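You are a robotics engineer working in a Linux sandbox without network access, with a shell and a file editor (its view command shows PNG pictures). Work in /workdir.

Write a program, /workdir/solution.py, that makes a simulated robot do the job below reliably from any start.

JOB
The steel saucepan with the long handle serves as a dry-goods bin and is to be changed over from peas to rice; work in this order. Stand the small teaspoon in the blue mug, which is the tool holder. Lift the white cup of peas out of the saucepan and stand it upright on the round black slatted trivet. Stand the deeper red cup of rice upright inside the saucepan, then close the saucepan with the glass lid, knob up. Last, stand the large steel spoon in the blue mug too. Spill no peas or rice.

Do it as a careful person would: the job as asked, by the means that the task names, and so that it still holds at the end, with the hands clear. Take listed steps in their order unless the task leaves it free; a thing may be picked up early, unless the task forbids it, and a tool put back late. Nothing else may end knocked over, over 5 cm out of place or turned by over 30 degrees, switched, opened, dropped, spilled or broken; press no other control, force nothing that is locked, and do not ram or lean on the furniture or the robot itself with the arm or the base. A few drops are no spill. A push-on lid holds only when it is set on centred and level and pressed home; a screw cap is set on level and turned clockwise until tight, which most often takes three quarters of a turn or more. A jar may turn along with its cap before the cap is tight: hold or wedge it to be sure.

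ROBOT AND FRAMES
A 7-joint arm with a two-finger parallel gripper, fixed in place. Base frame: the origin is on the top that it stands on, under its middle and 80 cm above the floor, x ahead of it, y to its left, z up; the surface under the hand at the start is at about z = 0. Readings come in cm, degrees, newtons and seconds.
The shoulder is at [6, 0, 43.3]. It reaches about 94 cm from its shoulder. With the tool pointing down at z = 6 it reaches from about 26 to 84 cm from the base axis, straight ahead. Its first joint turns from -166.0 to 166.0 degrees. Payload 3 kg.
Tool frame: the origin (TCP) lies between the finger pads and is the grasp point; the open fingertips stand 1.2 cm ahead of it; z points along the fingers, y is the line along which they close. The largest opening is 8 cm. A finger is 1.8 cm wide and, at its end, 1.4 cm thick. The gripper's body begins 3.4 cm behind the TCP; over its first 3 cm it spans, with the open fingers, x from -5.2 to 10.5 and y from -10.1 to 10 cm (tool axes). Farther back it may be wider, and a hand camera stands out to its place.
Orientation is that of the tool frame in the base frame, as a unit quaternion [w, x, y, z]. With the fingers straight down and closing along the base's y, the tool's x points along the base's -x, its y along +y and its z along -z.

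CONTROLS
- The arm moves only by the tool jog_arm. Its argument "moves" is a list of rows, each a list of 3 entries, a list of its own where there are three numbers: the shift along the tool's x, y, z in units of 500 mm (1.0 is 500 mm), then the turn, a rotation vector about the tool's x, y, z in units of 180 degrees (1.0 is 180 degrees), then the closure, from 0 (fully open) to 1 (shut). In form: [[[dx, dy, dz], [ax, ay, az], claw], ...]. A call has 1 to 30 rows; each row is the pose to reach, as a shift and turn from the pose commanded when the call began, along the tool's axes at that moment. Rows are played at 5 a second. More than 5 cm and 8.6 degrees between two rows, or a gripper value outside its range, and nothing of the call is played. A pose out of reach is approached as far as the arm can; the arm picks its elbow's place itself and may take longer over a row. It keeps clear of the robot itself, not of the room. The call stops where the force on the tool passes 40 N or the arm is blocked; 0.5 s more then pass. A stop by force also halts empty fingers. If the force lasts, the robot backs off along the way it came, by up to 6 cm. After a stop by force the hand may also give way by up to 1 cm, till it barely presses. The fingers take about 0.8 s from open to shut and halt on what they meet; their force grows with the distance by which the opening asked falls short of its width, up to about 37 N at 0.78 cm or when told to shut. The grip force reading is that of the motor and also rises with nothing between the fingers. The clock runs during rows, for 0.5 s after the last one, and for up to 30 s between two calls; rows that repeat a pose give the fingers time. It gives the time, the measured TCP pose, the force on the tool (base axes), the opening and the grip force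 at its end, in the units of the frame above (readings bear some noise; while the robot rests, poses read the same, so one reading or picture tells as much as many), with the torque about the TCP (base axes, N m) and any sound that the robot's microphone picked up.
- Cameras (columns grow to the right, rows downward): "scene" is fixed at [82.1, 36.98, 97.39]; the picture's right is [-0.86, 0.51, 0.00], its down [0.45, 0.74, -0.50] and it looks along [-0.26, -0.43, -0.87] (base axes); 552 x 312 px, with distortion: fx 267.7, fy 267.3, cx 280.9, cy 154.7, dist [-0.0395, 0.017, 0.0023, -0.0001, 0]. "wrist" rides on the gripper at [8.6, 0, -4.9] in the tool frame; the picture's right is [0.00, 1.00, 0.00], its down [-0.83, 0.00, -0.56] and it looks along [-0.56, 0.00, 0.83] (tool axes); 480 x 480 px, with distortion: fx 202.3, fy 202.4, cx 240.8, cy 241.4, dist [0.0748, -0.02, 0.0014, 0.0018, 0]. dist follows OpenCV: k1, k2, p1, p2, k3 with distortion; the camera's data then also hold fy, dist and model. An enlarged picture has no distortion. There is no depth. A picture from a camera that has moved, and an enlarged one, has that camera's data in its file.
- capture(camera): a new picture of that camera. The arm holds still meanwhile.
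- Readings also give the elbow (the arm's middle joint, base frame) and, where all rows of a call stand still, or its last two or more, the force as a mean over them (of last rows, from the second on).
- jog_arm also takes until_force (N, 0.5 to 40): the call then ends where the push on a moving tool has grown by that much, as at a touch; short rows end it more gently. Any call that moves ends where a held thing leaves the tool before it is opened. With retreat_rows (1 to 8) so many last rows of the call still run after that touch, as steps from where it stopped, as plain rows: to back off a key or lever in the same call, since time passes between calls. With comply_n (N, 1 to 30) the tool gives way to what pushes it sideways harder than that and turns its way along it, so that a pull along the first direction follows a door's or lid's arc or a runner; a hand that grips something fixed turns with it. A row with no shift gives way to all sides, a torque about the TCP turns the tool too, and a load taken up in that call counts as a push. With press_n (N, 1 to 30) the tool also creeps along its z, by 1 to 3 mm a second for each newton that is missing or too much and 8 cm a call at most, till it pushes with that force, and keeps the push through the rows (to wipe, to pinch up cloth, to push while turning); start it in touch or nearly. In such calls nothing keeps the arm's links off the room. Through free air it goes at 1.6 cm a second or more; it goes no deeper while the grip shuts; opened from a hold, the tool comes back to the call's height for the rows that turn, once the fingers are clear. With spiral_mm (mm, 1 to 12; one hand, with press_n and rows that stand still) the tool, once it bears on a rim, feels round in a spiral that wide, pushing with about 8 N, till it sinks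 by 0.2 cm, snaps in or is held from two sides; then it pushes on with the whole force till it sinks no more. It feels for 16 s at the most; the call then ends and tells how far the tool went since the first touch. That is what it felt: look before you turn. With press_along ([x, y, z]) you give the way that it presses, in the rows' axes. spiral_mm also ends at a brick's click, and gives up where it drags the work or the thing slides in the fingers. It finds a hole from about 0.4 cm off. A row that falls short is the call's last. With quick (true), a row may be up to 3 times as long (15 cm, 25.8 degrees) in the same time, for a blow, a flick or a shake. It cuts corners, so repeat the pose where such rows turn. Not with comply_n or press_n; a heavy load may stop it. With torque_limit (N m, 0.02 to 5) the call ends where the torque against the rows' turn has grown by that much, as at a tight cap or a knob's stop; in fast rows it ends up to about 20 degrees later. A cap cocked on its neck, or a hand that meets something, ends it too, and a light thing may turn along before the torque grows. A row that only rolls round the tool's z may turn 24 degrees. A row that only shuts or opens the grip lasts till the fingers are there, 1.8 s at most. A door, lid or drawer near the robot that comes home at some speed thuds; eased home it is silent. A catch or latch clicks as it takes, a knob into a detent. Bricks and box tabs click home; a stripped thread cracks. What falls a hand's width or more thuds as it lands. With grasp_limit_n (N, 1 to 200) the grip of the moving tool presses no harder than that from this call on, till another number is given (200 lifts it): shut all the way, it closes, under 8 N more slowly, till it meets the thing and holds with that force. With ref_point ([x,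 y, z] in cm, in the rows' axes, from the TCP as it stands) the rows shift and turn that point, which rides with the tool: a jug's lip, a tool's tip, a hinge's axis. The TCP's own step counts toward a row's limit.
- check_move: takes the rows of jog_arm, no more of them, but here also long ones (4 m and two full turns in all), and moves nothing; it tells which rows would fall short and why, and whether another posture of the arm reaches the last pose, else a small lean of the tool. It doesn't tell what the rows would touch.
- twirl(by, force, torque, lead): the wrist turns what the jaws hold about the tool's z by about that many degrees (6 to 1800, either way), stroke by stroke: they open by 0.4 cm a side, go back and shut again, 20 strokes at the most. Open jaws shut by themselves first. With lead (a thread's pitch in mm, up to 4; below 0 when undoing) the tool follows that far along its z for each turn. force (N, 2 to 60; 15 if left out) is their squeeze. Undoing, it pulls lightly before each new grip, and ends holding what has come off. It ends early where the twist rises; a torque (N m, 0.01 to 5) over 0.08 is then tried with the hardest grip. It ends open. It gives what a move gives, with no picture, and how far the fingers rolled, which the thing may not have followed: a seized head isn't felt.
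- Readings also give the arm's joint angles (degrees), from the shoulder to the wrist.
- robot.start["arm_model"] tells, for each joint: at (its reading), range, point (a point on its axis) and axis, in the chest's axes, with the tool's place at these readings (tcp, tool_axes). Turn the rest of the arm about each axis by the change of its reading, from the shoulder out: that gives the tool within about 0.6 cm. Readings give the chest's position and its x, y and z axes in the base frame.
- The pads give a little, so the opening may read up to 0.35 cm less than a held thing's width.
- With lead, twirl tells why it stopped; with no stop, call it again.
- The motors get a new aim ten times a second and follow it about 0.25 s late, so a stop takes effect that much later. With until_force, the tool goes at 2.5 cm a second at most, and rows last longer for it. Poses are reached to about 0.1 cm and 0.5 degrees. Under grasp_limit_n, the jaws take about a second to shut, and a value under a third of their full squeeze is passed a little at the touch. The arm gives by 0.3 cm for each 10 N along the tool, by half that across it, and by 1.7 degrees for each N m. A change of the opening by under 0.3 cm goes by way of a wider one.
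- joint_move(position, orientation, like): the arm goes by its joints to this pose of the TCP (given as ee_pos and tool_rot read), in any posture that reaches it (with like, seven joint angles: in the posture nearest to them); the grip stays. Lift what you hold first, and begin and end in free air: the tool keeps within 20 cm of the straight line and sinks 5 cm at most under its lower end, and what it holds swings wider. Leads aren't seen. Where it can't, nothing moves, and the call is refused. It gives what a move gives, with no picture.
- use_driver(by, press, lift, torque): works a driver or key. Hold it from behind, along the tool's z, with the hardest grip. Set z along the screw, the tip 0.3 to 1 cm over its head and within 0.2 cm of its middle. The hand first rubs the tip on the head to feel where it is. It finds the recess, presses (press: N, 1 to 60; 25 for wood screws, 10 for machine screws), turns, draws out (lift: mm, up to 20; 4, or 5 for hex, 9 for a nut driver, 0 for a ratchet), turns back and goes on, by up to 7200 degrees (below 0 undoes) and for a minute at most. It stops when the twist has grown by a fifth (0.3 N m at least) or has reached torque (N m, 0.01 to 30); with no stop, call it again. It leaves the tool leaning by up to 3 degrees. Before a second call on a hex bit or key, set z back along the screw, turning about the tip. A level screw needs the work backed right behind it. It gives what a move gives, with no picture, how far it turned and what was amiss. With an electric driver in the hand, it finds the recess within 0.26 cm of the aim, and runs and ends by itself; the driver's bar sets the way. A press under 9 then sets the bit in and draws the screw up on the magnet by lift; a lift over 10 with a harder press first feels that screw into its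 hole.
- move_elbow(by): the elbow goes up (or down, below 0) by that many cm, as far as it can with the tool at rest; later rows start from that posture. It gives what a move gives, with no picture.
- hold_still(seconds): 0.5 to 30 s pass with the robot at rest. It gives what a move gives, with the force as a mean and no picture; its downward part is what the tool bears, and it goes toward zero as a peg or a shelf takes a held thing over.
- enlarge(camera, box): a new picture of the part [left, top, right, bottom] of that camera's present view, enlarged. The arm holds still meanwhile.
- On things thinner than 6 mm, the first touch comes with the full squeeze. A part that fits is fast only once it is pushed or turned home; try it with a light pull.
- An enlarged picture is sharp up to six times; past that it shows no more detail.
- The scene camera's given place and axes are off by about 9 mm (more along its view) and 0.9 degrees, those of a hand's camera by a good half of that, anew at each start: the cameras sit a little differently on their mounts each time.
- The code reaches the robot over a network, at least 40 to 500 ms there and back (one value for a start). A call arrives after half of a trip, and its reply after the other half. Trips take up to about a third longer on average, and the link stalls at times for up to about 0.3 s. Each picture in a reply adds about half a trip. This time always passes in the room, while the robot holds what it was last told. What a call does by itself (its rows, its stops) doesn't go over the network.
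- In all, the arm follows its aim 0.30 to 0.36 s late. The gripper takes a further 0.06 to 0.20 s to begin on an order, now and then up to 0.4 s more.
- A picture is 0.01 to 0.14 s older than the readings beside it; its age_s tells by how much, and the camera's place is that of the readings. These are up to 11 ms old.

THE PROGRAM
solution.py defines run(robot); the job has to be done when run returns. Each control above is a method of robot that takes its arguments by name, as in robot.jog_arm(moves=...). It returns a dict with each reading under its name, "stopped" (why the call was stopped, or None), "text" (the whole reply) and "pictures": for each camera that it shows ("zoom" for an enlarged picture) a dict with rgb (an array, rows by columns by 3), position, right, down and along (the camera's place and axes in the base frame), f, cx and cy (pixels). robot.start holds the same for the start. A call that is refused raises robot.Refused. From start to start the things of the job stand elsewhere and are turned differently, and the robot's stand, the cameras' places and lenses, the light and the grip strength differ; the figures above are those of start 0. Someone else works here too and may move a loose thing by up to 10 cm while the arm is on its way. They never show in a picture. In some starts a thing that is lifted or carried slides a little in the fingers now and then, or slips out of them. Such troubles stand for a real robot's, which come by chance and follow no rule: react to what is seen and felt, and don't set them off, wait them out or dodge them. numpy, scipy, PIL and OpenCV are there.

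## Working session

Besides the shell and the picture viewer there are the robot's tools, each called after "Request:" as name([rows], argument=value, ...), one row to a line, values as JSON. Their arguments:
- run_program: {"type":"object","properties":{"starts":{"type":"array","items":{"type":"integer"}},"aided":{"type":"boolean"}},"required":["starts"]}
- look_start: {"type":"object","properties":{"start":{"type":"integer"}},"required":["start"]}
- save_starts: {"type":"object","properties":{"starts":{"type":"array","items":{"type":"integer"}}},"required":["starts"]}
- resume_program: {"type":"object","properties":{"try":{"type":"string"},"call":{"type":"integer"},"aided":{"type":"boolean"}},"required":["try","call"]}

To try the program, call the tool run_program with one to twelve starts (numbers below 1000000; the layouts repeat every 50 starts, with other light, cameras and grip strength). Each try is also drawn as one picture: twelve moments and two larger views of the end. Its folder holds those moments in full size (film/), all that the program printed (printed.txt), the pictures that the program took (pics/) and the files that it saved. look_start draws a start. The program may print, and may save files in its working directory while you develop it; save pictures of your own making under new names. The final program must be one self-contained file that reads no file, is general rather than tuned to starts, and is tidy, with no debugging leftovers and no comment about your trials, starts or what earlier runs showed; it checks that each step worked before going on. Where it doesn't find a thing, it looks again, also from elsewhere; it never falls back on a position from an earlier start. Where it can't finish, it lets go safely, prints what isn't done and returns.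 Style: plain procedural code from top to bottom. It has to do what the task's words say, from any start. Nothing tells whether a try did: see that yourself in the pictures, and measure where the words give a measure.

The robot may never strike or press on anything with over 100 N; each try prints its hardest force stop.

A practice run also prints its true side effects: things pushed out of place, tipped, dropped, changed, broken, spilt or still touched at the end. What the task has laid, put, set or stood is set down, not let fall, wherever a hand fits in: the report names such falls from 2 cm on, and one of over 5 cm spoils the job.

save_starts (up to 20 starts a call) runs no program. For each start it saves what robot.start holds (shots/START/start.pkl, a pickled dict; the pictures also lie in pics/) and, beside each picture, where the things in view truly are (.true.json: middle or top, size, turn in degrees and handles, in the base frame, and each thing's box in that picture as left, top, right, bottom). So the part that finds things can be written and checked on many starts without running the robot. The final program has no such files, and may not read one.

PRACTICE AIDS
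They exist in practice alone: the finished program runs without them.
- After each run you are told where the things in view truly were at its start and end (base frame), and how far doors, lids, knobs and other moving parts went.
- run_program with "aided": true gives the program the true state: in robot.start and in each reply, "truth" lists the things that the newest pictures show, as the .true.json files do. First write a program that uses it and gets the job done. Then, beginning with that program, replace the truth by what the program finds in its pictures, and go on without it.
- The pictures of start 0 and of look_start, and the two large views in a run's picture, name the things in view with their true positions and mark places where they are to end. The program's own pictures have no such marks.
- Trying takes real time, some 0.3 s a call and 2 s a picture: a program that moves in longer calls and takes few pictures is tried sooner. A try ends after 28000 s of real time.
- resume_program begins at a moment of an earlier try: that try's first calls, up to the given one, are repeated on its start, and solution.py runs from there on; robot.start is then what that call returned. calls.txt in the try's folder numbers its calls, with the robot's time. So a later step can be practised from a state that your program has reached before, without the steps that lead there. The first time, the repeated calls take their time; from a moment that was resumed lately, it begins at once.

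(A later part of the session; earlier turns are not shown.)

```bash
cd /workdir; cat dev/parts/3_arm.py dev/parts/4_find.py
```

```text
# ---------------------------------------------------------------- the arm and the room it needs

SHOULDER = np.array([6.0, 0.0, 43.3])
ARM_LENGTH, HAND_LENGTH, WRIST_OFFSET = 71.9, 20.7, 8.8
FINGERTIP, HALF_PAD = 1.2, 0.9
FULL_GRIP = 200
FINGERS_TOGETHER = 0.2
BASE_PLATE = np.array([(-20, -13, 0), (14.8, 21.7, 10.2)])    # two corners of the robot's own mounting plate

# The hand as balls in the tool frame: x, y, z, radius.
HAND = np.array([(x, y, z, r) for x in (-3.1, 3.1) for y in np.linspace(-10.1, 10.1, 9) for z, r in ((-3.4, 0), (-9.3, 1.2))]
                + [(x, y, z, 0) for x in (-5.2, 7, 10.5) for y in (-4, 0, 4) for z in (-3.4, -9)]
                + [(0, 0, z, 5.5) for z in (-13, -18, -24)])


def outward(place):
    return bearing(place[:3] - SHOULDER)


def distance(place):
    return span(place[:3] - SHOULDER)


def wrist_yaw(yaw, place):
    """The same yaw, counted from the middle of the range that the wrist has at that place."""
    return outward(place) + 45 + wrap(yaw - outward(place) - 45)


def wrist_place(tool):
    along = axes(tool)[:, 2]
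    top = tool[:3] - HAND_LENGTH * along
    inward = np.cross(along, np.cross(SHOULDER - top, along))
    return top + WRIST_OFFSET * inward / np.linalg.norm(inward)


def slack(tool):
    """How much farther the arm could stretch than a pose needs."""
    return ARM_LENGTH - np.linalg.norm(wrist_place(tool) - SHOULDER)


def in_reach(*poses, spare=0.4, wrist_turn=158):
    return all(slack(tool) > spare and abs(tool[3] - outward(tool) - 45) < wrist_turn for tool in poses)


def obstacles(job, without=()):
    """The cylinders of all things that stand or lie about."""
    rows = [np.c_[placed(BULK[name][:, :3], spot), BULK[name][:, 3]]
            for name, spot in job.spots.items() if name not in without and name != job.held]
    if job.in_mug and "mug" not in without:
        rows.append([[*job.spots["mug"][:2], 20 * SPOON_SCALE[job.in_mug[-1]], 5.5]])
    return np.vstack(rows)


def gap(balls, cylinders):
    beside = np.maximum(span(balls[:, None] - cylinders) - cylinders[:, 3], 0)
    above = np.maximum(balls[:, None, 2] - cylinders[:, 2], 0)
    return np.min(np.hypot(beside, above) - balls[:, 3:])


def plate_gap(balls):
    return np.min(np.linalg.norm(balls[:, :3] - np.clip(balls[:, :3], *BASE_PLATE), axis=1) - balls[:, 3])


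def free_room(balls, cylinders):
    """How near balls come to the cylinders, the counter or the robot's plate."""
    return min(gap(balls, cylinders), np.min(balls[:, 2] - balls[:, 3]), plate_gap(balls))


def carried(balls, tool):
    return np.c_[tool[:3] + balls[:, :3] @ axes(tool).T, balls[:, 3]]


def clearance(job, poses, opening=0.0, touching=()):
    """How near hand, wrist and forearm come to anything at these poses. The fingers may meet what touching names."""
    everything, untouched = obstacles(job), obstacles(job, touching)
    fingers = np.array([(0, side * (opening / 2 + out), z, 1) for side in (-1, 1) for out, z in ((0.6, 0.2), (1.4, -2.4))])
    least = np.inf
    for tool in poses:
        wrist = wrist_place(tool)
        forearm = [(*(wrist + part * (SHOULDER - wrist)), 6.5) for part in (0, 0.1, 0.2, 0.3)]
        body = np.vstack([carried(HAND, tool), forearm])
        least = min(least, free_room(body, everything), gap(carried(fingers, tool), untouched))
    return least


def between(start, stops, step, turn):
    """Poses from start through the stops, no farther apart than step and turn."""
    path = []
    for stop in stops:
        change = stop - start
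        count = max(np.linalg.norm(change[:3]) / step, (abs(change[3]) + np.hypot(*change[4:])) / turn, 0.5)
        path += list(np.linspace(start, stop, int(np.ceil(count - 1e-6)) + 1)[1:])
        start = stop
    return path


def as_rows(job, path):
    """Poses as rows of a call; the rotation vectors run on past half a turn without a jump."""
    frame, rows, last = axes(job.tool), [], np.zeros(3)
    for tool in path:
        turn = Rotation.from_matrix(frame.T @ axes(tool)).as_rotvec() / np.pi
        last = min(turn, turn * (1 - 2 / max(np.linalg.norm(turn), 1e-6)), key=lambda way: np.linalg.norm(way - last))
        rows.append([((tool[:3] - job.tool[:3]) @ frame / 50).tolist(), last.tolist(), 1 - job.opening / 8])
    return rows


def note(job, reply, yaw_near):
    w, x, y, z = reply["tool_rot"]
    job.reply = reply
    job.tool = pose_with_axes(reply["ee_pos"], Rotation.from_quat([x, y, z, w]).as_matrix(), yaw_near)


def jog(job, *stops, step=3.8, turn=7.5, rest=1, **options):
    """Move through the poses; False if a force or the arm's reach ended the move."""
    path = list(stops) or [job.tool]
    while path:
        path = between(job.tool, path, step, turn)
        part, path = path[:20], path[20:]
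        note(job, job.robot.jog_arm(moves=as_rows(job, part + part[-1:] * (0 if path else rest)), **options), part[-1][3])
        if job.held and (not holds(job) or "left the tool" in str(job.reply["stopped"])):
            lost, job.held = job.held, None
            raise Trouble(f"the {lost} slipped out of the fingers")
        if job.reply["stopped"] or "out of reach" in job.reply["text"]:
            return False
    return True


def go(job, *stops, **options):
    if not jog(job, *stops, **options):
        raise Trouble(f"the arm was held up ({job.reply['stopped'] or 'out of reach'})")


def touch(job, stop, force, step=0.15):
    """Feel towards a pose; True if something was met on the way."""
    return not jog(job, stop, step=step, until_force=force) and bool(job.reply["stopped"])


def grip(job, force=FULL_GRIP):
    job.opening = 0.0
    jog(job, rest=3, grasp_limit_n=force)


def holds(job):
    least, most = GRIP_WIDTHS[job.held]
    return least < job.reply["grip_width"] < most


def release(job, opening):
    job.held, job.load, job.opening = None, None, opening
    jog(job, rest=3, grasp_limit_n=FULL_GRIP)


def withdraw(job, shift):
    """Take the fingers out of a narrow place, then open them and rise."""
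    jog(job, shifted(job.tool, shift), step=1)
    job.opening = 8.0
    jog(job, shifted(job.tool, 8 * UP))


def route(job, goal):
    """The lowest way up, across and down to a pose on which the hand and what it holds stay clear."""
    lowest = max(job.tool[2], goal[2])
    for height in np.arange(lowest, max(lowest, 40) + 1, 3):
        first, last = (shifted(tool, (height - tool[2]) * UP) for tool in (job.tool, goal))
        stops = [shifted(tool, min(0, slack(tool) - 1) * unit(outward(tool))) for tool in [first] + between(first, [last], 15, 30)]
        across = stops[:1] + between(stops[0], stops[1:], 3, 12)
        least = clearance(job, across, 8)
        if job.held:
            least = min(least, free_room(np.vstack([carried(job.load, tool) for tool in across]), obstacles(job)))
        if least > 2:
            break
    return stops + [goal]


def arm_can(job, stops):
    """Ask the robot whether its joints allow the way through these poses."""
    reply = job.robot.check_move(moves=as_rows(job, between(job.tool, stops, 25, 40)[:30]))
    return "every row is in reach" in reply["text"]


def travel(job, goal):
    if np.linalg.norm(goal[:3] - job.tool[:3]) < 2 and np.abs(goal[3:] - job.tool[3:]).max() < 8:
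        go(job, goal)
    else:
        go(job, *route(job, goal))
        note(job, job.robot.move_elbow(by=30), goal[3])


def straighten_arm(job):
    """Near its base the arm may wind its shoulder round; unwind it high over the counter."""
    if not job.held and max(abs(job.reply["joint angles"][k]) for k in (2, 4)) > 50:
        jog(job, shifted(job.tool, max(0, 40 - job.tool[2]) * UP))
        home = pose(50 * unit(job.edge[3] - 90) + 42 * UP, job.edge[3] - 45)
        x, y, z, w = Rotation.from_matrix(axes(home)).as_quat().tolist()
        like = [job.edge[3] - 90, 10, 0, 110, 0, 60, -45]
        note(job, job.robot.joint_move(position=home[:3].tolist(), orientation=[w, x, y, z], like=like), home[3])


def choose(job, plans):
    """Of (cost, poses), the poses of the cheapest that the arm can travel to and follow; None if there is none."""
    for _, poses in sorted(plans, key=lambda plan: plan[0])[:25]:
        if arm_can(job, route(job, poses[0]) + poses[1:]):
            return poses
    return None


def effort(job, tool):
    """A cost for a pose: leaning the hand, and turning it from where it is."""
    return np.hypot(*tool[4:]) / 20 + abs(tool[3] - job.tool[3]) / 300


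# ---------------------------------------------------------------- finding things

SEEN = 0.42     # the agreement from which a thing counts as found

# Distance from the base, bearing, height, yaw and lean (camera up) of the poses that overlook the counter.
OVERLOOKS = [(58, 18, 42, -90, 12), (48, 15, 43, 0, 14), (50, -10, 43, 0, 14),
             (62, -8, 42, 90, 15), (52, 0, 42, 180, 25), (74, 8, 38, 180, 42)]


def snapshot(job):
    return read_view(job.robot.capture(camera="wrist")["pictures"]["wrist"], job.mount)


def look(job):
    """A view of the hand camera, without the parts that the fingers or a held cup hide."""
    view = snapshot(job)
    finger = np.array([(x, job.reply["grip_width"] / 2 + y, z, 0) for x in (-1.1, 1.1)
                       for y, z in ((-0.1, 1.3), (1.6, 1.3), (-0.1, -3), (3, -3))])
    for balls in [finger, finger * [1, -1, 1, 1]] + ([job.load] if job.held in CUP_WALLS else []):
        blank_out(view, view.layers, carried(balls, job.tool)[:, :3])
    return view


def overlook(job, heading, stations):
    views = []
    for radius, side, height, yaw, lean in stations:
        jog(job, pose(radius * unit(heading + side) + height * UP, heading + side + yaw, -lean))
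        views.append(look(job))
    return views


def coloured_spot(views, name, around):
    grid = level_grid(around, 55, 4.5)
    share = colour_share(views, name, grid)
    return np.r_[grid[np.unravel_index(share.argmax(), share.shape)][:2], 0, 0]


def taken_by_others(job, name):
    """The places where other things would mislead the search for this one."""
    alike = {"lid": ["trivet"], "trivet": ["lid"], "pea cup": ["rice cup", "mug"], "rice cup": ["mug"]}
    others = ["lid", "trivet", "saucepan", *SPOON_SCALE] if name in SPOON_SCALE else alike.get(name, [])
    return [(placed(cylinder[None, :3], job.spots[other])[0], cylinder[3] + 0.3)
            for other in others if other not in (name, job.held) and other in job.spots for cylinder in BULK[other]]


def counter_edge(views, spots):
    """The counter's front edge, which runs past the trivet and the lid: a point on it and the bearing across it."""
    middle = (spots["trivet"][:3] + spots["lid"][:3]) / 2
    across = bearing(spots["lid"] - spots["trivet"]) + 90
    if unit(across) @ (middle - spots["saucepan"][:3]) < 0:
        across += 180
    line = np.linspace([0, -35, 0], [0, 35, 0], 60)
    (offset, across), score = climb(
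        views, lambda trials: [placed(line, np.c_[middle + trials[:, :1] * unit(trials[:, 1]), trials[:, 1]])],
        [14, across], (0.35, 0.6), 34)
    return np.r_[middle + offset * unit(across), across], score


def handle_bearing(views, mug):
    """The way that the mug's handle points."""
    trials = np.array([[*mug[:3], yaw] for yaw in range(0, 360, 4)])
    body = placed(np.vstack([ring(4.4, 0), ring(4.4, 9.5)]), mug)
    blue = [sample(blank_out(view, view.colours.copy(), body), pixels(view, placed(MUG_HANDLE, trials))) for view in views]
    return trials[np.mean(blue, (0, 2))[:, COLOUR_CHANNEL["mug"]].argmax(), 3]


def depth(job, places):
    """How far places lie in from the counter's front edge."""
    return (job.edge[:3] - places[..., :3]) @ unit(job.edge[3])


def read_survey(job, views, middle):
    """Find all things and the hand camera's true mount; returns the names of what stayed doubtful."""
    job.spots = spots = {name: coloured_spot(views, name, middle) for name in COLOUR_CHANNEL}
    spots["saucepan"] = spots["pea cup"].copy()
    spots["pea cup"][2] = PAN_FLOOR
    job.mount = calibrate(views, spots, job.mount, 18)
    first = search(views, "trivet", middle, 60)[0]
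    second = search(views, "trivet", middle, 60, [(first, 10)])[0]
    slats = [np.linalg.norm(edges_from_above(views, level_grid(spot, 5, TRIVET_TOP)).mean((0, 1))) for spot in (first, second)]
    spots["trivet"], spots["lid"] = (first, second) if slats[0] > slats[1] else (second, first)
    job.mount = calibrate(views, spots, job.mount, 7)
    spots["mug"][3] = handle_bearing(views, spots["mug"])
    scores = {name: max(refine([view], name, spot)[1] for view in views) for name, spot in spots.items()}
    job.edge, scores["counter's edge"] = counter_edge(views, spots)
    for name in SPOON_SCALE:
        spots[name], scores[name] = search(views, name, middle, 42, taken_by_others(job, name))
    return [name for name, score in scores.items() if score < 0.9 * SEEN]


def survey(job):
    scene = job.robot.start["pictures"]["scene"]
    watched = scene["position"] - scene["along"] * scene["position"][2] / scene["along"][2]
    go(job, shifted(job.tool, (43 - job.tool[2]) * UP))
    views = overlook(job, bearing(watched) - 10, OVERLOOKS[1:2])
    heading = bearing(coloured_spot(views + [read_view(scene, np.zeros(6))], "pea cup", watched)) + 10
    for swing in (0, 14, -14):
        doubtful = read_survey(job, overlook(job, heading + swing, OVERLOOKS), np.r_[65 * unit(heading), 0])
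        if not doubtful:
            return
    raise Trouble("not found: " + ", ".join(doubtful))


def viewpoints(job, place, away):
    """Plans for poses that have a place in the middle of the picture, best from a side other than those in away."""
    plans = []
    for yaw, lean, far in product(range(-90, 181, 45), (-40, -20, 0, 20), (30, 40, 52)):
        tool = pose(place, outward(place) + yaw, lean)
        tool[:3] -= axes(tool) @ ([8.6, 0, -4.9] + far * np.array([-0.45, 0, 0.89]))
        if tool[2] > 20 and distance(tool) > 32 and depth(job, tool) < 42 and in_reach(tool, spare=2):
            near = sum(max(0, 25 - np.linalg.norm(tool[:3] - other[:3])) for other in away)
            plans.append((far / 10 + abs(lean + 25) / 25 + near / 4 + abs(tool[3] - job.tool[3]) / 300, [tool]))
    return plans


def sight(job, views, name, half, feet):
    """Search the views for a thing with its foot at one of those heights, and note where it is."""
    around = job.spots[name]
    fits = [search(views, name, np.r_[around[:2], foot, around[3]], half, taken_by_others(job, name)) for foot in feet]
    spot, score = max(fits, key=lambda fit: fit[1])
    if score > SEEN:
        job.spots[name] = spot
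    return score > SEEN


def locate(job, name):
    """Find a thing near where it was last seen; failing that, look from elsewhere and farther around."""
    if not sight(job, [look(job)], name, 12, job.spots[name][2:3]):
        look_around_for(job, name)


def look_around_for(job, name):
    feet = {"lid": (0, LID_SEAT), "pea cup": (0, TRIVET_TOP), "rice cup": (0, PAN_FLOOR)}.get(name, (0,))
    stood, views = [job.tool], []
    for half in (20, 30, 45, 45):
        poses = choose(job, viewpoints(job, job.spots[name][:3], stood))
        if poses:
            travel(job, poses[0])
            stood.append(job.tool)
            views.append(look(job))
            if sight(job, views[-1:], name, half, feet) or sight(job, views, name, half, feet):
                return
    raise Trouble(f"the {name} is not to be seen")


def check_unmoved(job, name):
    """A last look from close by, before the hand acts on where a thing was seen."""
    views, spot = [look(job)], job.spots[name]
    found, score = search(views, name, spot, 11, taken_by_others(job, name))
    if span(found - spot) > 1 and score > max(SEEN, refine(views, name, spot)[1]) + 0.1:
        job.spots[name] = found
        raise Trouble(f"the {name} has moved")


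def line_up(job, name, planner, *details):
    """Go to the first pose of a plan, look at the thing from there and plan anew, until the thing stays where it was seen."""
    for _ in range(4):
        poses, before = planner(job, *details), job.spots[name]
        if poses is None:
            look_around_for(job, name)
            break
        travel(job, poses[0])
        locate(job, name)
        poses = span(job.spots[name] - before) < 1.5 and planner(job, *details)
        if poses:
            travel(job, poses[0])
            return poses
    raise Trouble(f"the hand finds no way to the {name}")
```

```bash
cd /workdir; cat dev/parts/5_skills.py
```

```text
# ---------------------------------------------------------------- cups and lid: take and set down

HOVER = 10 * UP


def lower(job, goal):
    """Go down into a narrow place, and stop at anything that is in the way."""
    if not jog(job, goal, step=1.5, until_force=5) and job.tool[2] > goal[2] + 0.5:
        raise Trouble("something is in the hand's way")


def front_bias(job, tool):
    """A cost for a hand that reaches in behind the things, where the stove and the kitchen's other things stand."""
    return depth(job, carried(HAND, tool)).max() / 10


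def plan_cup_pinch(job, name):
    radius, height, slope = CUP_WALLS[name]
    plans = []
    for side, flip in product(job.edge[3] + np.arange(-60, 61, 15), (-1, 1)):
        place = job.spots[name][:3] + radius * unit(side) + height * UP
        tool = pose(place, wrist_yaw(side + 90 * flip, place), 0, slope * flip)
        if in_reach(tool):
            room = clearance(job, [tool], 2.2, [name, "saucepan"] if name == "pea cup" else [name])
            towards_lid = -unit(tool[3]) @ unit(bearing(job.spots["lid"] - job.spots["trivet"]))
            if room > 0.2:
                plans.append((front_bias(job, tool) - min(room, 2) - towards_lid, [shifted(tool, HOVER), tool]))
    return choose(job, plans)


def plan_knob_grasp(job):
    place = job.spots["lid"][:3] + KNOB_HEIGHT * UP
    plans = []
    for yaw, lean in product(outward(place) + np.arange(-90, 181, 30), (0, 12, 22, 30, 36, 42)):
        tool = pose(place, yaw, -lean)
        if in_reach(tool) and clearance(job, [tool], 7, ["lid"]) > 0.6:
            plans.append((effort(job, tool), [shifted(tool, HOVER), tool]))
    return choose(job, plans)


def take(job, name, poses, opening):
    """Close on a cup or on the lid at the last of the poses, and lift it a little."""
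    job.opening = opening
    go(job, poses[0], rest=3, grasp_limit_n=FULL_GRIP)
    lower(job, poses[-1])
    check_unmoved(job, name)
    grip(job)
    top, radius = BULK[name][0, 2:]
    hull = placed(np.vstack([ring(radius, 0, 24), ring(radius, top, 24)]), job.spots[name])
    across = axes(job.tool)[:, 0]    # the fingers centre the thing only along the line on which they close
    job.held, job.grasp = name, (shifted(poses[-1], across * (across @ (job.tool - poses[-1])[:3])), job.spots[name])
    job.load = np.c_[(hull - poses[-1][:3]) @ axes(poses[-1]), np.zeros(len(hull))]
    go(job, shifted(job.tool, 2 * UP), step=0.5)


def standing_place(job, support):
    """The place nearest to the middle of the support where the held thing is clear of the robot's plate."""
    for far, way in product(np.arange(0, 5.1, 0.25), range(0, 360, 15)):
        place = job.spots[support][:3] + far * unit(way)
        if plate_gap(np.array([[*place, BULK[job.held][0, 3]]])) > 0.6:
            return place
    raise Trouble(f"there is no room on the {support}")


def plan_set_down(job, support, height, above):
    """Poses that stand the held thing, as level as it was taken, at that height on the support."""
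    grasp, spot = job.grasp
    foot, plans = standing_place(job, support) + height * UP, []
    for swing in range(-180, 180, 15):
        place = foot + turning(UP, swing) @ (grasp[:3] - spot[:3])
        tool = pose(place, wrist_yaw(grasp[3] + swing, place), *grasp[4:])
        room = clearance(job, [tool], job.reply["grip_width"] + 2, [support, "rice cup"]) if in_reach(tool) else 0
        if room > 0.2:
            cost = effort(job, tool) + front_bias(job, tool) / 3 - min(room, 2) + max(0, 30 - span(place)) / 5
            plans.append((cost, [shifted(tool, above * UP), tool]))
    return choose(job, plans)


def set_down(job, support, height, above, opening):
    name = job.held
    _, goal = line_up(job, support, plan_set_down, support, height, above)
    lower(job, shifted(goal, 1.5 * UP))
    check_unmoved(job, support)
    if not touch(job, shifted(goal, -1.2 * UP), 4):
        raise Trouble(f"the {support} is not under the {name}")
    job.spots[name] = np.r_[standing_place(job, support)[:2], height, 0]
    release(job, opening)
    withdraw(job, 4 * UP)


def stands_on(job, name, support, height, within):
    return span(job.spots[name] - job.spots[support]) < within and job.spots[name][2] == height


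def move_cup(job, name, support, height, above):
    if job.held != name:
        take(job, name, line_up(job, name, plan_cup_pinch, name), 2.2)
    set_down(job, support, height, above, 2.0)
    locate(job, name)
    if not stands_on(job, name, support, height, 5.5):
        raise Trouble(f"the {name} does not stand squarely on the {support}")


# ---------------------------------------------------------------- sliding things along the counter


def fingertip_pose(point, yaw, lean):
    """The pose, camera up by the lean, in which the lowest edge of the fingertips is at a point."""
    tool = pose(point, yaw, -lean)
    return shifted(tool, -axes(tool) @ [-HALF_PAD * np.sign(lean), 0, FINGERTIP])


def drag(job, name, force, planner, *details):
    """Press the shut fingertips onto a thing and slide it."""
    hover, start, end = line_up(job, name, planner, *details)
    job.opening = FINGERS_TOGETHER
    go(job, hover, rest=3, grasp_limit_n=FULL_GRIP)
    lower(job, shifted(start, 1.5 * UP))
    check_unmoved(job, name)
    if touch(job, shifted(start, -1.0 * UP), 2):
        press = dict(press_n=force, press_along=(-UP @ axes(job.tool)).tolist())
        jog(job, rest=5, **press)
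        jog(job, shifted(end, (job.tool[2] - end[2]) * UP), step=0.6, turn=2.5, rest=2, **press)
        job.spots[name] = job.spots[name] + np.r_[(end - start)[:2] / 2, 0, 0]
    withdraw(job, 3 * UP)
    locate(job, name)


def plan_lid_drag(job):
    lid = job.spots["lid"]
    plans = []
    for aside, lean, goal in product((0, -15, 15, -30, 30), (30, 36, 42), (81, 83, 84.5)):
        pull = outward(lid) + 180 + aside
        shift = (distance(lid) - goal) / np.cos(np.radians(aside)) * unit(pull)
        start = fingertip_pose(lid[:3] + 8.45 * unit(pull) + 1.15 * UP, wrist_yaw(pull - aside / 2, lid), lean)
        slide = between(start, [shifted(start, shift)], 2, 8)
        rims = np.array([(*(lid[:3] + tool[:3] - start[:3]), 9) for tool in slide])
        if distance(lid) > goal and in_reach(start) and 7 < depth(job, rims[-1]) < 18.5:
            room = clearance(job, [start] + slide, 0, ["lid"])
            crowded = max(0, 0.5 - gap(rims, obstacles(job, ["lid"])))
            if room > 0.3:
                cost = abs(aside) / 15 + lean / 12 + goal / 3 + 3 * crowded
                plans.append((cost, [shifted(start, HOVER), start, slide[-1]]))
    return choose(job, plans)


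# ---------------------------------------------------------------- spoons

BOWL_MIDDLE = 15.7    # from the end of the large spoon's handle
PRESS_POINTS = np.array([(6.2, 0, 1.4), (-6.5, 0, 0.3), (-2, 0, 1.0)])    # on the large spoon: bowl, handle, neck

# A hold on a spoon: the sides of the hand that the bowl may be on (1: the camera's), how far from the handle's end it
# is pinched, the angle to which it is raised, and how high over the counter the fingertips close.
Hold = namedtuple("Hold", "sides pinch angle height", defaults=(0, 0))
HOLDS_FOR_MUG = {"teaspoon": Hold((-1, 1), 3.2, 58), "large spoon": Hold((-1, 1), 4.2, 58)}


def pivot_of(pinch):
    """The pads bear on the widest part of a spoon that is between them: how far that is from the handle's end."""
    return np.where(pinch > 10, np.clip(BOWL_MIDDLE, pinch - HALF_PAD, pinch + HALF_PAD), pinch - HALF_PAD)


def section(name, pinch):
    """The width of a lying spoon, and the height of its edges, where the pads bear on it."""
    length, half, top = SPOON_SIDE.T * SPOON_SCALE[name]
    length = length - length[0]
    return 1.95 * np.interp(pivot_of(pinch), length, half), np.interp(pivot_of(pinch), length, top) - 0.1


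def pinch_plans(job, name, spot, hold, margin=0.0):
    place = placed(np.array([[hold.pinch - 9.5 * SPOON_SCALE[name], 0, FINGERTIP]]), spot)[0]
    plans = []
    for rank, side in enumerate(hold.sides):
        tool = pose(place, wrist_yaw(spot[3] + 90 + 90 * side, place))
        swung = [pose(place, tool[3] + way * 8 * margin) for way in (-1, 1)]
        if in_reach(*swung, spare=0.4 + margin) and depth(job, place) > 1.5 + margin:
            room = clearance(job, [tool], section(name, hold.pinch)[0] + 1.2, [name])
            if room > 0.5 + margin / 2:
                plans.append((rank - min(room, 3) / 2, [shifted(tool, HOVER), tool]))
    return plans


def plan_pinch(job, name, hold):
    return choose(job, pinch_plans(job, name, job.spots[name], hold))


def spoon_room(job, name, spot):
    """How near a spoon lying at that spot comes to other things or to the edges of the free strip of the counter."""
    balls = np.c_[placed(BULK[name][:, :3] * [1, 1, 0], spot), BULK[name][:, 3]]
    inward = depth(job, balls)
    return min(gap(balls, obstacles(job, [name])), inward.min() - 1, 25 - inward.max())


def slid(spot, point, slide):
    """A spot or a pose after a turn about a point and a shift; the slide is [x, y, z, turn]."""
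    return np.r_[point + slide[:3] + turning(UP, slide[3]) @ (spot[:3] - point), spot[3] + slide[3], spot[4:]]


def plan_spoon_drag(job, name):
    """The shortest slide that brings a spoon to where its handle can be pinched."""
    spot, slides = job.spots[name], []
    for rank, point in enumerate(placed(PRESS_POINTS * SPOON_SCALE[name], spot)):
        starts = [fingertip_pose(point, outward(point) + yaw, lean)
                  for yaw, lean in product(range(-105, 196, 15), (0, -18, 20, 32, 42))]
        starts = [tool for tool in starts if in_reach(tool) and clearance(job, [tool], 0, [name]) > 0.5]
        if starts and depth(job, point) > 0.8:
            for ahead, left, turn in product(range(-26, 15, 2), range(-14, 15, 2), range(-90, 91, 30)):
                slide = np.r_[turning(UP, outward(spot)) @ [ahead, left, 0], turn]
                slides.append((span(slide) + abs(turn) / 2.5 + 4 * rank, point, slide, starts))
    slides.sort(key=lambda slide: slide[0])
    least = min(0.6, spoon_room(job, name, spot) - 0.2)
    for margin, (_, point, slide, starts) in product((1.5, 0.5), slides):
        goal = slid(spot, point, slide)
        if (spoon_room(job, name, goal) > margin / 2 and pinch_plans(job, name, goal, HOLDS_FOR_MUG[name], margin)
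                and all(spoon_room(job, name, slid(spot, point, part * slide)) > least for part in np.arange(0.1, 1, 0.1))):
            plans = []
            for start in starts:
                end = slid(start, point, slide)
                room = clearance(job, [start] + between(start, [end], 3, 15), 0, [name]) if in_reach(end) else 0
                if room > 0.5:
                    plans.append((effort(job, start) - min(room, 2), [shifted(start, HOVER), start, end]))
            poses = choose(job, plans)
            if poses:
                return poses
    return None


def held_points(job, points, hinges):
    """Points of the held spoon in the tool frame. A hinge is its angle from level, the place of the pinch and its skew."""
    angle, pinch, skew = np.moveaxis(np.asarray(hinges, float)[..., None, :], -1, 0)
    along = points[:, 0] + 9.5 * SPOON_SCALE[job.held] - pivot_of(pinch)
    height = section(job.held, pinch)[1]
    above = points[:, 2] - height
    cos, sin = np.cos(np.radians(angle)), np.sin(np.radians(angle))
    return np.stack([job.side * (along * cos + above * sin + pivot_of(pinch) - pinch), points[:, 1] + along * np.radians(skew),
                     FINGERTIP - height + along * sin - above * cos], -1)


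def hanging_depth(job, hinges):
    """How far the held spoon reaches ahead of the tool's origin."""
    return held_points(job, OUTLINES[job.held][0], hinges)[..., 2].max(-1)


def set_hinge(job, hinge):
    job.hinge = np.array(hinge, float)
    job.load = np.c_[held_points(job, BULK[job.held][:, :3] * [1, 1, 0.5], hinge), BULK[job.held][:, 3]]


def measure_hinge(job):
    """See how the handle sits in the fingers, and note it if that is clearly not as it was."""
    hinges = np.array(list(product(np.arange(30, 100, 0.7), np.arange(1, 5.5, 0.15), np.arange(-1.5, 1.6, 0.5))))
    scores = agreement([snapshot(job)], [job.tool[:3] + held_points(job, OUTLINES[job.held][0], hinges) @ axes(job.tool).T])
    unchanged = np.all(abs(hinges - job.hinge)[:, :2] < (4, 0.5), 1)
    if scores.max() > max(0.15, scores[unchanged].max()) + 0.07:
        set_hinge(job, hinges[scores.argmax()])


def pinch_lightly(job, name, hold, low):
    """Press a spoon flat, then close on its edges so lightly that it can swing in the fingers."""
    width = section(name, hold.pinch)[0]
    touch(job, low, 3)
    go(job, shifted(job.tool, 0.6 * UP), step=0.2)
    job.opening = width + 1.2
    jog(job, rest=2)
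    touch(job, shifted(low, -0.6 * UP), 2)
    down = job.tool[2] < low[2] + 0.4
    if hold.height:
        go(job, shifted(job.tool, hold.height * UP))
    for _ in range(10 if down else 0):
        job.opening = width
        jog(job, rest=3)
        force = job.reply["finger_force"]
        if 1.2 < force < 3.6:
            return
        job.opening, width = width + 0.5, width + (min(force - 2.4, 5) / 80 if force > 0.6 else -0.06)
        jog(job, rest=2)
    release(job, width + 1.2)
    raise Trouble(f"the fingers get no hold on the {name}")


def take_spoon(job, name, hold):
    """Pinch the handle, raise it with the bowl left on the counter, and hold the spoon fast at that angle."""
    for _ in range(4):
        if plan_pinch(job, name, hold):
            break
        if plan_pinch(job, name, HOLDS_FOR_MUG[name]):
            take_spoon(job, name, HOLDS_FOR_MUG[name])
            lay_down(job, hold)
        else:
            drag(job, name, 4, plan_spoon_drag, name)
    hover, low = line_up(job, name, plan_pinch, name, hold)
    job.opening = FINGERS_TOGETHER
    go(job, hover, rest=3, grasp_limit_n=FULL_GRIP)
    lower(job, shifted(low, (section(name, hold.pinch)[1] + 1) * UP))
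    check_unmoved(job, name)
    pinch_lightly(job, name, hold, low)
    job.held, job.side = name, 1 if abs(wrap(low[3] - job.spots[name][3])) > 90 else -1
    set_hinge(job, [hold.angle, hold.pinch, 0])
    go(job, shifted(job.tool, (hanging_depth(job, job.hinge) - FINGERTIP) * UP), step=0.8, rest=3)
    job.opening = FINGERS_TOGETHER    # from so narrow an opening the gripper takes no notice of an order to shut
    jog(job, rest=3)
    go(job, shifted(job.tool, 2 * UP))


def plan_lay_down(job, hold):
    """Poses that lay the held spoon on a free spot, clear of the lid's way, where it can be taken with that hold."""
    name, lean = job.held, job.hinge[0] - np.clip(job.hinge[0], -50, 50)
    plans = []
    for far, inward, turn in product(range(46, 76, 3), (7, 11, 15, 19), range(0, 360, 30)):
        place = SHOULDER * [1, 1, 0] + far * unit(job.edge[3] - 90)
        spot = np.r_[place + (depth(job, place) - inward) * unit(job.edge[3]), job.edge[3] + turn]
        room = min(spoon_room(job, name, spot), 72 - distance(placed(SPOON_SIDE * SPOON_SCALE[name], spot)).max())
        if room < 1 or not pinch_plans(job, name, spot, hold, 1.5):
            continue
        for cost, (_, low) in pinch_plans(job, name, spot, Hold((job.side,), job.hinge[1]), 0.5):
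            start = pose(low, low[3], -job.side * lean)
            start[2] -= np.min(held_points(job, OUTLINES[name][0], job.hinge) @ axes(start)[2]) + low[2]
            plans.append((cost - min(room, 4) + effort(job, start), [shifted(start, 3 * UP), start, low]))
    return choose(job, plans)


def lay_down(job, hold):
    name, poses = job.held, plan_lay_down(job, hold)
    if poses is None:
        raise Trouble(f"there is no room to lay the {name} down")
    above, start, low = poses
    travel(job, above)
    touch(job, start, 4, 0.5)
    grip(job, 1)
    yaw = low[3] + 90 + 90 * job.side
    job.held, job.spots[name] = None, np.r_[low[:2] + (9.5 * SPOON_SCALE[name] - job.hinge[1]) * unit(yaw)[:2], 0, yaw]
    jog(job, shifted(low, 0.4 * UP), step=0.8, turn=3, until_force=10)
    release(job, job.reply["grip_width"] + 1.2)
    withdraw(job, 3 * UP)
    locate(job, name)


def plan_into_mug(job):
    """Poses to see the mug from and to lower the held spoon into it, with its handle leaning back a little."""
    mug = job.spots["mug"]
    tip = held_points(job, SPOON_SIDE[-1:] * SPOON_SCALE[job.held], job.hinge)[0]
    slant = np.degrees(np.arctan2(job.side * tip[0], tip[2] - FINGERTIP))
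    plans = []
    for swing, tilt in product(range(-90, 91, 15), (4, 8, 12, 16, 20)):
        heading = outward(mug) + swing
        tool = pose(mug, wrist_yaw(heading + 90 - 90 * job.side, mug), job.side * (slant + tilt))
        ahead = 1.0 if job.in_mug else tilt / 7 - 2
        aside = 0.7 * np.sin(2.1 * job.attempt) * len(job.in_mug)
        tool[:3] += ahead * unit(heading) + aside * unit(heading + 90) + MUG_FLOOR * UP - axes(tool) @ tip
        if in_reach(tool, shifted(tool, -1.5 * UP)) and clearance(job, [tool], 3, ["mug"]) > 0.5:
            above = shifted(tool, (11 + 5 * len(job.in_mug)) * UP)
            plans.append((abs(swing) / 30 + abs(tilt - 7) / 4, [shifted(above, -8 * (job.side > 0) * unit(heading)), above, tool]))
    return choose(job, plans)


def stand_spoon(job, name):
    if job.held and (job.attempt % 3 == 2 or not plan_into_mug(job)):
        lay_down(job, HOLDS_FOR_MUG[name])
    if not job.held:
        take_spoon(job, name, HOLDS_FOR_MUG[name])
    line_up(job, "mug", plan_into_mug)
    measure_hinge(job)
    poses = plan_into_mug(job)
    if poses is None:
        raise Trouble("the hand finds no way to the mug")
    go(job, poses[1])
    if not touch(job, shifted(poses[2], -1.5 * UP), 2, 0.4) or job.tool[2] > poses[2][2] + 1.5:
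        go(job, shifted(job.tool, (poses[1][2] - job.tool[2]) * UP), step=1.5)
        raise Trouble(f"the {name} does not go down onto the mug's floor")
    check_unmoved(job, "mug")
    release(job, 3.0)
    withdraw(job, -4 * axes(job.tool)[:, 2])
    job.spots[name], score = search([look(job)], name, job.spots["mug"], 16, taken_by_others(job, name))
    if score > SEEN + 0.13:
        raise Trouble(f"the {name} has fallen beside the mug")
    job.in_mug.append(name)
    del job.spots[name]
```

```bash
cd /workdir; cat dev/parts/6_walk.py dev/parts/7_run.py; cat dev/log.py; cat dev/v.sh dev/q.sh dev/slips.sh dev/w.sh dev/build.sh; cat dev/offline.py
```

```text
# ---------------------------------------------------------------- a lid beyond the hand's reach
#
# The large spoon, held by its bowl, walks it closer: the handle's end slips under the rim, twists to raise it, and
# swings the lid about its far edge, to the left and to the right by turns.

SKIRT = 8.05    # the radius of the ring on which the lid stands
SLIDE_OFF = 0.5    # how far the lid slides down the handle in a stroke
TWIST = -35    # of the handle, which raises its right edge
HANDLE_END = ring(0.6, 0, 24) + [-8.9, 0, 0]


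def wedge_pose(job, edge, toward, heading, pitch, twist=0.0):
    """The pose in which the handle's end rests on the counter, with its foremost point towards a bearing at the edge."""
    hinge = np.r_[-pitch - 45, job.hinge[1:]]
    frame = turning(UP, heading) @ turning([0, 1, 0], pitch) @ turning([1, 0, 0], twist) @ turning([0, 1, 0], hinge[0])
    frame = frame * [1, -1, -1]
    end = held_points(job, HANDLE_END, hinge) @ frame.T
    front = end[np.argmax(end @ unit(toward))]
    return pose_with_axes(np.r_[edge[:2] - front[:2], -end[:, 2].min()], frame, heading + 180)


def plan_wait_at_lid(job):
    """Poses that set the handle's end down in front of the lid."""
    lid, plans = job.spots["lid"], []
    for aside, radius in product((-30, -20, -10, 0, 10), (14, 18, 22)):
        heading = outward(lid) + aside
        edge = lid[:3] - radius * unit(heading)
        tool = wedge_pose(job, edge, heading, heading, 22)
        if depth(job, edge) > 2 and in_reach(tool) and clearance(job, [tool], 4) > 1:
            plans.append((abs(aside + 10) + radius, [shifted(tool, 5 * UP), tool]))
    return choose(job, plans)


def stroke_poses(job, toward, swing, heading, shy):
    """The poses of one stroke, which comes at the lid's middle along a bearing and then swings that bearing round."""
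    far_edge = job.spots["lid"][:3] + SKIRT * unit(toward)
    # How much of the swing is done, how far the handle's end is from the lid's ring, its pitch, how much it is twisted.
    stages = [(0, 3, 20, 0), (0, 2, 17, 0), (0, shy, 17, 0), (0, shy, 17, 0.5), (0, shy, 17, 1), (0.33, shy / 2, 17, 1),
              (0.67, 0, 17, 1), (1, 0, 17, 1), (1, 0.05, 17, 0.5), (1, 0.15, 17, 0), (1, 3, 17, 0), (1, 4, 22, 0)]
    return [wedge_pose(job, far_edge - (2 * SKIRT + back) * unit(toward + swing * done), toward + swing * done, heading, pitch,
                       TWIST * twisted) for done, back, pitch, twisted in stages]


def remoteness(job, centre):
    """A cost for the lid's place: far away, or off the free lane along the counter's front."""
    crowding = max(0, 3 - gap(np.array([[*centre[:3], 9]]), obstacles(job, ["lid"])))
    return distance(centre) + 0.04 * (depth(job, centre) - 10) ** 2 + 2 * crowding


def plan_stroke(job):
    """The poses of the most useful stroke that the arm can make."""
    centre, ahead = job.spots["lid"][:3], outward(job.spots["lid"])
    strokes = []
    for toward, swing in product(ahead + np.arange(-90, 91, 5), (-28, -18, 18, 28)):
        after = centre + (SKIRT + SLIDE_OFF) * unit(toward) - SKIRT * unit(toward + swing)
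        inward = depth(job, centre + SKIRT * unit(toward) - 20 * unit(toward + np.array([0, swing])))
        if inward.min() > 0.8 and inward.max() < 26 and 5 < depth(job, after) < 18 and distance(after) < distance(centre) + 0.35:
            cost = remoteness(job, after)
            for heading, shy in product(ahead + np.arange(-40, 41, 5), (0, 0.3) if distance(centre) > 107 else (0,)):
                slant = heading - toward - np.array([0, swing])    # positive: the raised edge is the inner one
                if slant.min() > -36 and slant.max() < 55:
                    strokes.append((cost + 1.5 * shy + max(0, abs(slant - 10).max() - 20) / 60, toward, swing, heading, shy))
    for _, *stroke in sorted(strokes):
        if in_reach(*stroke_poses(job, *stroke)[2:5:2], spare=0.1, wrist_turn=175):
            poses = stroke_poses(job, *stroke)
            if clearance(job, poses, 4) > 0.1 and arm_can(job, poses[:1] + poses[2:8]):
                job.stroke = (round(stroke[0] - ahead), stroke[1], round(stroke[2] - ahead) + stroke[3], (centre + (SKIRT + SLIDE_OFF) * unit(stroke[0]) - SKIRT * unit(stroke[0] + stroke[1])).round(1))
                return poses
    return None


def measure_resting_spoon(job, view):
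    """See where the fingers have the bowl, while the handle's end rests on the counter."""
    outline, frame = OUTLINES[job.held][0], axes(job.tool)
    edge = np.vstack([outline[-19:-1], outline[:19]])
    pinches, angles = np.linspace(13, 20, 15), np.arange(-85, -45, 0.25)
    heights = held_points(job, HANDLE_END, [(angle, pinch, 0) for pinch in pinches for angle in angles]) @ frame[2] + job.tool[2]
    resting = angles[abs(heights.min(1)).reshape(len(pinches), -1).argmin(1)]

    def hinges(trials):
        return np.c_[np.interp(trials[:, 0], pinches, resting), trials]

    best, score = climb([view], lambda trials: [job.tool[:3] + held_points(job, edge, hinges(trials)) @ frame.T],
                        job.hinge[1:], (0.15, 0.5), 7)
    set_hinge(job, hinges(np.array([best if score > SEEN else job.hinge[1:]]))[0])
    return score > SEEN


def walk_lid(job):
    short = np.clip(distance(job.spots["lid"]) - 107.2, 0, 1.25)    # made up for by a grip at the very corner of the pads
    hold = Hold((-1,), BOWL_MIDDLE + 0.4 * short, -62, 0.6 * short)
    if job.held and (job.hinge[0] > 0 or job.attempt % 3 == 2):
        lay_down(job, hold)
    if not job.held:
        take_spoon(job, "large spoon", hold)
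    _, rest = line_up(job, "lid", plan_wait_at_lid)
    go(job, rest, step=1)
    farthest = distance(job.spots["lid"]) + 1.5
    for _ in range(40):
        grip(job, 1)
        go(job, rest, step=0.8, rest=2)
        grip(job)
        view = look(job)
        measure_resting_spoon(job, view)
        if not sight(job, [view], "lid", 12, (0,)):
            raise Trouble("the lid is not in sight of the spoon")
        if distance(job.spots["lid"]) < 91:
            return
        poses = distance(job.spots["lid"]) < farthest and plan_stroke(job)
        if not poses:
            break
        *poses, rest = poses
        go(job, shifted(job.tool, 2 * UP), shifted(poses[0], 2.5 * UP), step=2, turn=6)
        go(job, *poses[:5], step=0.7, turn=5)
        go(job, *poses[5:], step=0.7, turn=6)
    raise Trouble("the lid is beyond the reach of the spoon")


# ---------------------------------------------------------------- the job

TRIES = 14


def close_saucepan(job):
    if job.held != "lid":
        fetch_lid(job)
        take(job, "lid", line_up(job, "lid", plan_knob_grasp), 7.0)
    set_down(job, "saucepan", LID_SEAT, 5, 7.0)
    locate(job, "lid")
    if not stands_on(job, "lid", "saucepan", LID_SEAT, 0.7):
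        raise Trouble("the lid does not sit squarely on the saucepan")


def fetch_lid(job):
    """Bring the lid to where the hand reaches its knob."""
    for _ in range(6):
        if distance(job.spots["lid"]) > 90 and not plan_lid_drag(job):
            walk_lid(job)
        if job.held:
            lay_down(job, HOLDS_FOR_MUG[job.held])
        if plan_knob_grasp(job):
            return
        drag(job, "lid", 10, plan_lid_drag)


def back_off(job):
    if job.tool[2] < 30:
        jog(job, shifted(job.tool, 6 * UP), step=1.5)
    if not job.held:
        job.opening = 8.0
        jog(job, shifted(job.tool, (6 if job.tool[2] < 20 else 0) * UP), grasp_limit_n=FULL_GRIP)


def let_go(job):
    """Put down what the hand holds, and take the hand clear."""
    back_off(job)
    if job.held in SPOON_SCALE:
        lay_down(job, HOLDS_FOR_MUG[job.held])
    elif job.held:
        travel(job, shifted(job.grasp[0], 3 * UP))
        touch(job, shifted(job.grasp[0], -1.2 * UP), 4)
        release(job, job.reply["grip_width"] + 2)
        withdraw(job, 4 * UP)


def carry_out(job, step, *details):
    """Try a step until it has worked; False if it never does."""
    for job.attempt in range(TRIES):
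        try:
            if job.attempt:
                back_off(job)
            if job.spots:
                straighten_arm(job)
            step(job, *details)
            return True
        except (Trouble, job.robot.Refused) as trouble:
            print(f"Trouble: {trouble}.")
    return False


def run(robot):
    job = SimpleNamespace(robot=robot, mount=np.zeros(6), spots={}, in_mug=[], held=None, load=None, opening=8.0)
    joints = robot.start["joint angles"]
    note(job, robot.start, joints[0] + joints[2] - joints[6])
    steps = [("looking over the counter", survey),
             ("teaspoon into the mug", stand_spoon, "teaspoon"),
             ("pea cup onto the trivet", move_cup, "pea cup", "trivet", TRIVET_TOP, 5),
             ("rice cup into the saucepan", move_cup, "rice cup", "saucepan", PAN_FLOOR, 11),
             ("lid onto the saucepan", close_saucepan),
             ("large spoon into the mug", stand_spoon, "large spoon")]
    while steps and carry_out(job, *steps[0][1:]):
        steps.pop(0)
    if steps:
        carry_out(job, let_go)
        print(f"Not done: {', '.join(step[0] for step in steps)}.")


# ======== development wrapper (not part of the final program)
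import sys as _sys, time as _time, json as _json
_LOG = open("log.txt", "w"); _T = {}; _N = [0]
def L(*a):
    print(*a, file=_LOG, flush=True)
def _r(v, n=1): return np.round(np.asarray(v, float), n).tolist()
class _Spy:
    def __init__(s, robot): s._r = robot; s.start = robot.start; s.Refused = robot.Refused
    def __getattr__(s, name):
        f = getattr(s._r, name)
        def call(**k):
            r = f(**k); _N[0] += 1
            fr = _sys._getframe(1); chain = []
            while fr and len(chain) < 5: chain.append(fr.f_code.co_name); fr = fr.f_back
            chain = [c for c in chain if c not in ('jog', 'go', 'carry_out', '_run', 'run', 'w')]
            if name == 'check_move':
                if "every row is in reach" not in r['text']: L(_N[0], 'check', chain[2:3], r['text'][:170].replace('\n', ' '))
                return r
            ch = []
            for t in r.get('truth', []):
                if t['name'] in ('teaspoon', 'spoon', 'mug', 'cup of peas', 'cup of rice', 'saucepan', 'saucepan lid', 'trivet'):
                    v = (t['centre'], t['yaw'], t['tilt'])
                    o = _T.get(t['name'])
                    if o is None or np.abs(np.subtract(o[0], v[0])).max() > .15 or abs(o[2] - v[2]) > 1: ch.append(f"{t['name']}{v}".replace(' ', '')); _T[t['name']] = v
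            if name == 'jog_arm':
                L(_N[0], '<'.join(chain[:2]), {a: b for a, b in k.items() if a not in ('moves', 'press_along')} or '', _r(r['ee_pos'], 2), 'F', _r(r['contact_force']), 'w', r['grip_width'], ('f%.1f' % r['finger_force'] if 0.4 < r['finger_force'] < 30 else ''), ('J%s' % np.round(r['joint angles']).astype(int).tolist() if 'travel' in chain[:1] and abs(r['joint angles'][2]) > 45 else ''), r['stopped'] or '', 'OOR' if 'out of reach' in r['text'] else '', [l for l in r['text'].split('\n') if 'sound' in l or 'heard' in l] or '', *ch)
            else: L(_N[0], name, *ch)
            return r
        return call
def TRUE(name): return _T.get(name)
def _wrap(name, show):
    f = globals()[name]
    def w(*a, **k):
        t = _time.time(); r = f(*a, **k); L('   *', name, show(a, r), '%.1fs' % (_time.time() - t)); return r
    globals()[name] = w
_wrap('search', lambda a, r: (a[1], _r(r[0], 2), round(float(r[1]), 2)))
_wrap('read_survey', lambda a, r: (r, _r(a[0].mount, 2), _r(a[0].edge)))
_wrap('climb', lambda a, r: 0) if 0 else 0
_wrap('measure_hinge', lambda a, r: _r(a[0].hinge, 2))
_wrap('measure_resting_spoon', lambda a, r: (bool(r), _r(a[0].hinge, 2)))
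_wrap('plan_stroke', lambda a, r: r and a[0].stroke)
for _n in [n for n in list(globals()) if n.startswith('plan_') and n != 'plan_stroke']:
    _wrap(_n, lambda a, r: r and [_r(p) for p in r[1:]] if isinstance(r, list) else r)
_run = run
def run(robot):
    _run(_Spy(robot))
#!/bin/bash
# view a log: v.sh RUN [from-regex] [lines]
f=$(ls -d /workdir/runs/$1*|head -1)/log.txt
sed -e 's/stopped in row \([0-9]*\): the force on the tool changed by as much as was asked; the commanded pose now lies on the row.s line, as far along as the tool got/TOUCH r\1/' -e "s/'grasp_limit_n': /g/; s/'until_force': /u/; s/'press_n': /p/; s/, /,/g; s/  */ /g" $f | grep -v '^[0-9]* capture$' | sed -n "/${2:-read_survey}/,\$p" | head -${3:-70} | cut -c1-${4:-200}
#!/bin/bash
# compact view of a log: q.sh RUN [from-regex] [lines] [width]
/workdir/dev/v.sh "$1" "${2:-read_survey}" 2000 ${4:-170} | grep -v -E 'plan_.*\[\[|check \[|move_elbow$|^[0-9]* (travel|withdraw|back_off|pinch_lightly)[^(JO]*$' | sed -E 's/ F \[[^]]*\]//; s/<[a-z_]*//; s/ [0-9.]*s$//; s/stopped in row [0-9]*: //; s/; the commanded pose is now the measured one//' | head -${3:-70}
#!/bin/bash
for r in "$@"; do echo "== $r"; /workdir/dev/v.sh $r read_survey 3000 260 | grep -E '^[0-9]* (grip<pinch|pinch_lightly.* f[0-9]|take_spoon<[a-z_]* \[)|left the tool|its limit' | sed -E 's/ F \[[^]]*\]//; s/; the commanded pose is now the measured one//; s/stopped in//; s/<[a-z_]*//; s/the held thing //; s/\(the readings.*stop\)//; s/ \[[-0-9.]*,[-0-9.]*,/ [z /' | cut -c1-130; done
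#!/bin/bash
# strokes of a run: seen?, hinge, width, lid seen, stroke, then the lid's tilt/push at lift
for r in "$@"; do for d in /workdir/runs/$r*; do echo "== $d"; /workdir/dev/v.sh $(basename $d) read_survey 9000 400 | python3 -c "
import sys,re
out='';w='';tilt='';lid=None;st=None;on=False
for l in sys.stdin:
    l=l.strip()
    m=re.search(r' w ([\d.]+)',l)
    if m: w=m.group(1)
    m=re.search(r'saucepanlid\(\[([-\d.]+),([-\d.]+),([\d.]+)\],[-\d.]+,(\d+)',l)
    pass
    if 'measure_rest' in l:
        on=True; print(out); m=re.search(r'\((\w)\w*,\[[-\d.]+,(.*)\]',l); out='%s %s w%s'%(m.group(1),m.group(2),w)
    elif on and 'search (\'lid' in l: m=re.search(r'lid.,\[([-\d.]*),([-\d.]*),',l); out+=' L%.1f,%.1f'%(float(m.group(1)),float(m.group(2)))
    elif 'plan_stroke' in l: out+=' '+re.sub(r'.*stroke ','',l).replace('array','').replace(',0. ]','').replace(' ','').replace(',([',' >').split(')')[0]
    elif 'walk_lid' in l and re.search('stopped|OOR|TOUCH',l): out+='\n   !'+re.sub(r'; the commanded.*?one','',l)[:200]
print(out)"; done; done
#!/bin/bash
cd /workdir; cat dev/parts/*.py "$@" > solution.py; python3 -m py_compile solution.py && wc -l solution.py
import sys; sys.path.insert(0,'/workdir'); sys.path.insert(0,'/workdir/dev')
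import numpy as np, importlib.util
src=''.join(open(f).read() for f in sorted(__import__('glob').glob('/workdir/dev/parts/*.py')))
M={}; exec(compile(src,'parts','exec'),M); globals().update({k:v for k,v in M.items() if not k.startswith('__')})
M['arm_can']=lambda job,stops: True
M['choose']=lambda job,plans: min(plans,key=lambda p:p[0])[1] if plans else None
from truth import truth
def make(n):
    T=truth(n); c=lambda k,z=0: np.r_[T[k]['centre'][:2],z,0.]
    S={}
    S['pea cup']=c('cup of peas',.5); S['saucepan']=c('cup of peas'); S['rice cup']=c('cup of rice'); S['lid']=c('saucepan lid'); S['trivet']=c('trivet')
    S['mug']=c('mug')-1.9*np.r_[unit(np.float64(T['mug']['yaw'])),0]
    for a,b in (('large spoon','spoon'),('teaspoon','teaspoon')): S[a]=np.r_[T[b]['centre'][:2],0,T[b]['yaw']]
    across=T['saucepan']['yaw']+180.
    job=SimpleNamespace(spots=S,in_mug=[],held=None,load=None,opening=8.,attempt=0,tool=pose([60,0,40],45),edge=np.r_[S['saucepan'][:3]+32.85*unit(np.float64(across)),across])
    S['mug'][3]=T['mug']['yaw']; job.mugyaw=T['mug']['yaw']
    return job
def after_cups(job):
    S=job.spots; S.pop('teaspoon',0); job.in_mug=['teaspoon']
    S['pea cup']=np.r_[S['trivet'][:2],1.8,0]; S['rice cup']=np.r_[S['saucepan'][:2],.5,0]
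def after_lid(job): job.spots['lid']=np.r_[job.spots['saucepan'][:2],9.1,0]
def way(job,name):
    if plan_pinch(job,name,HOLDS_FOR_MUG[name]): return '.'
    return 'd' if plan_spoon_drag(job,name) else 'X'
```

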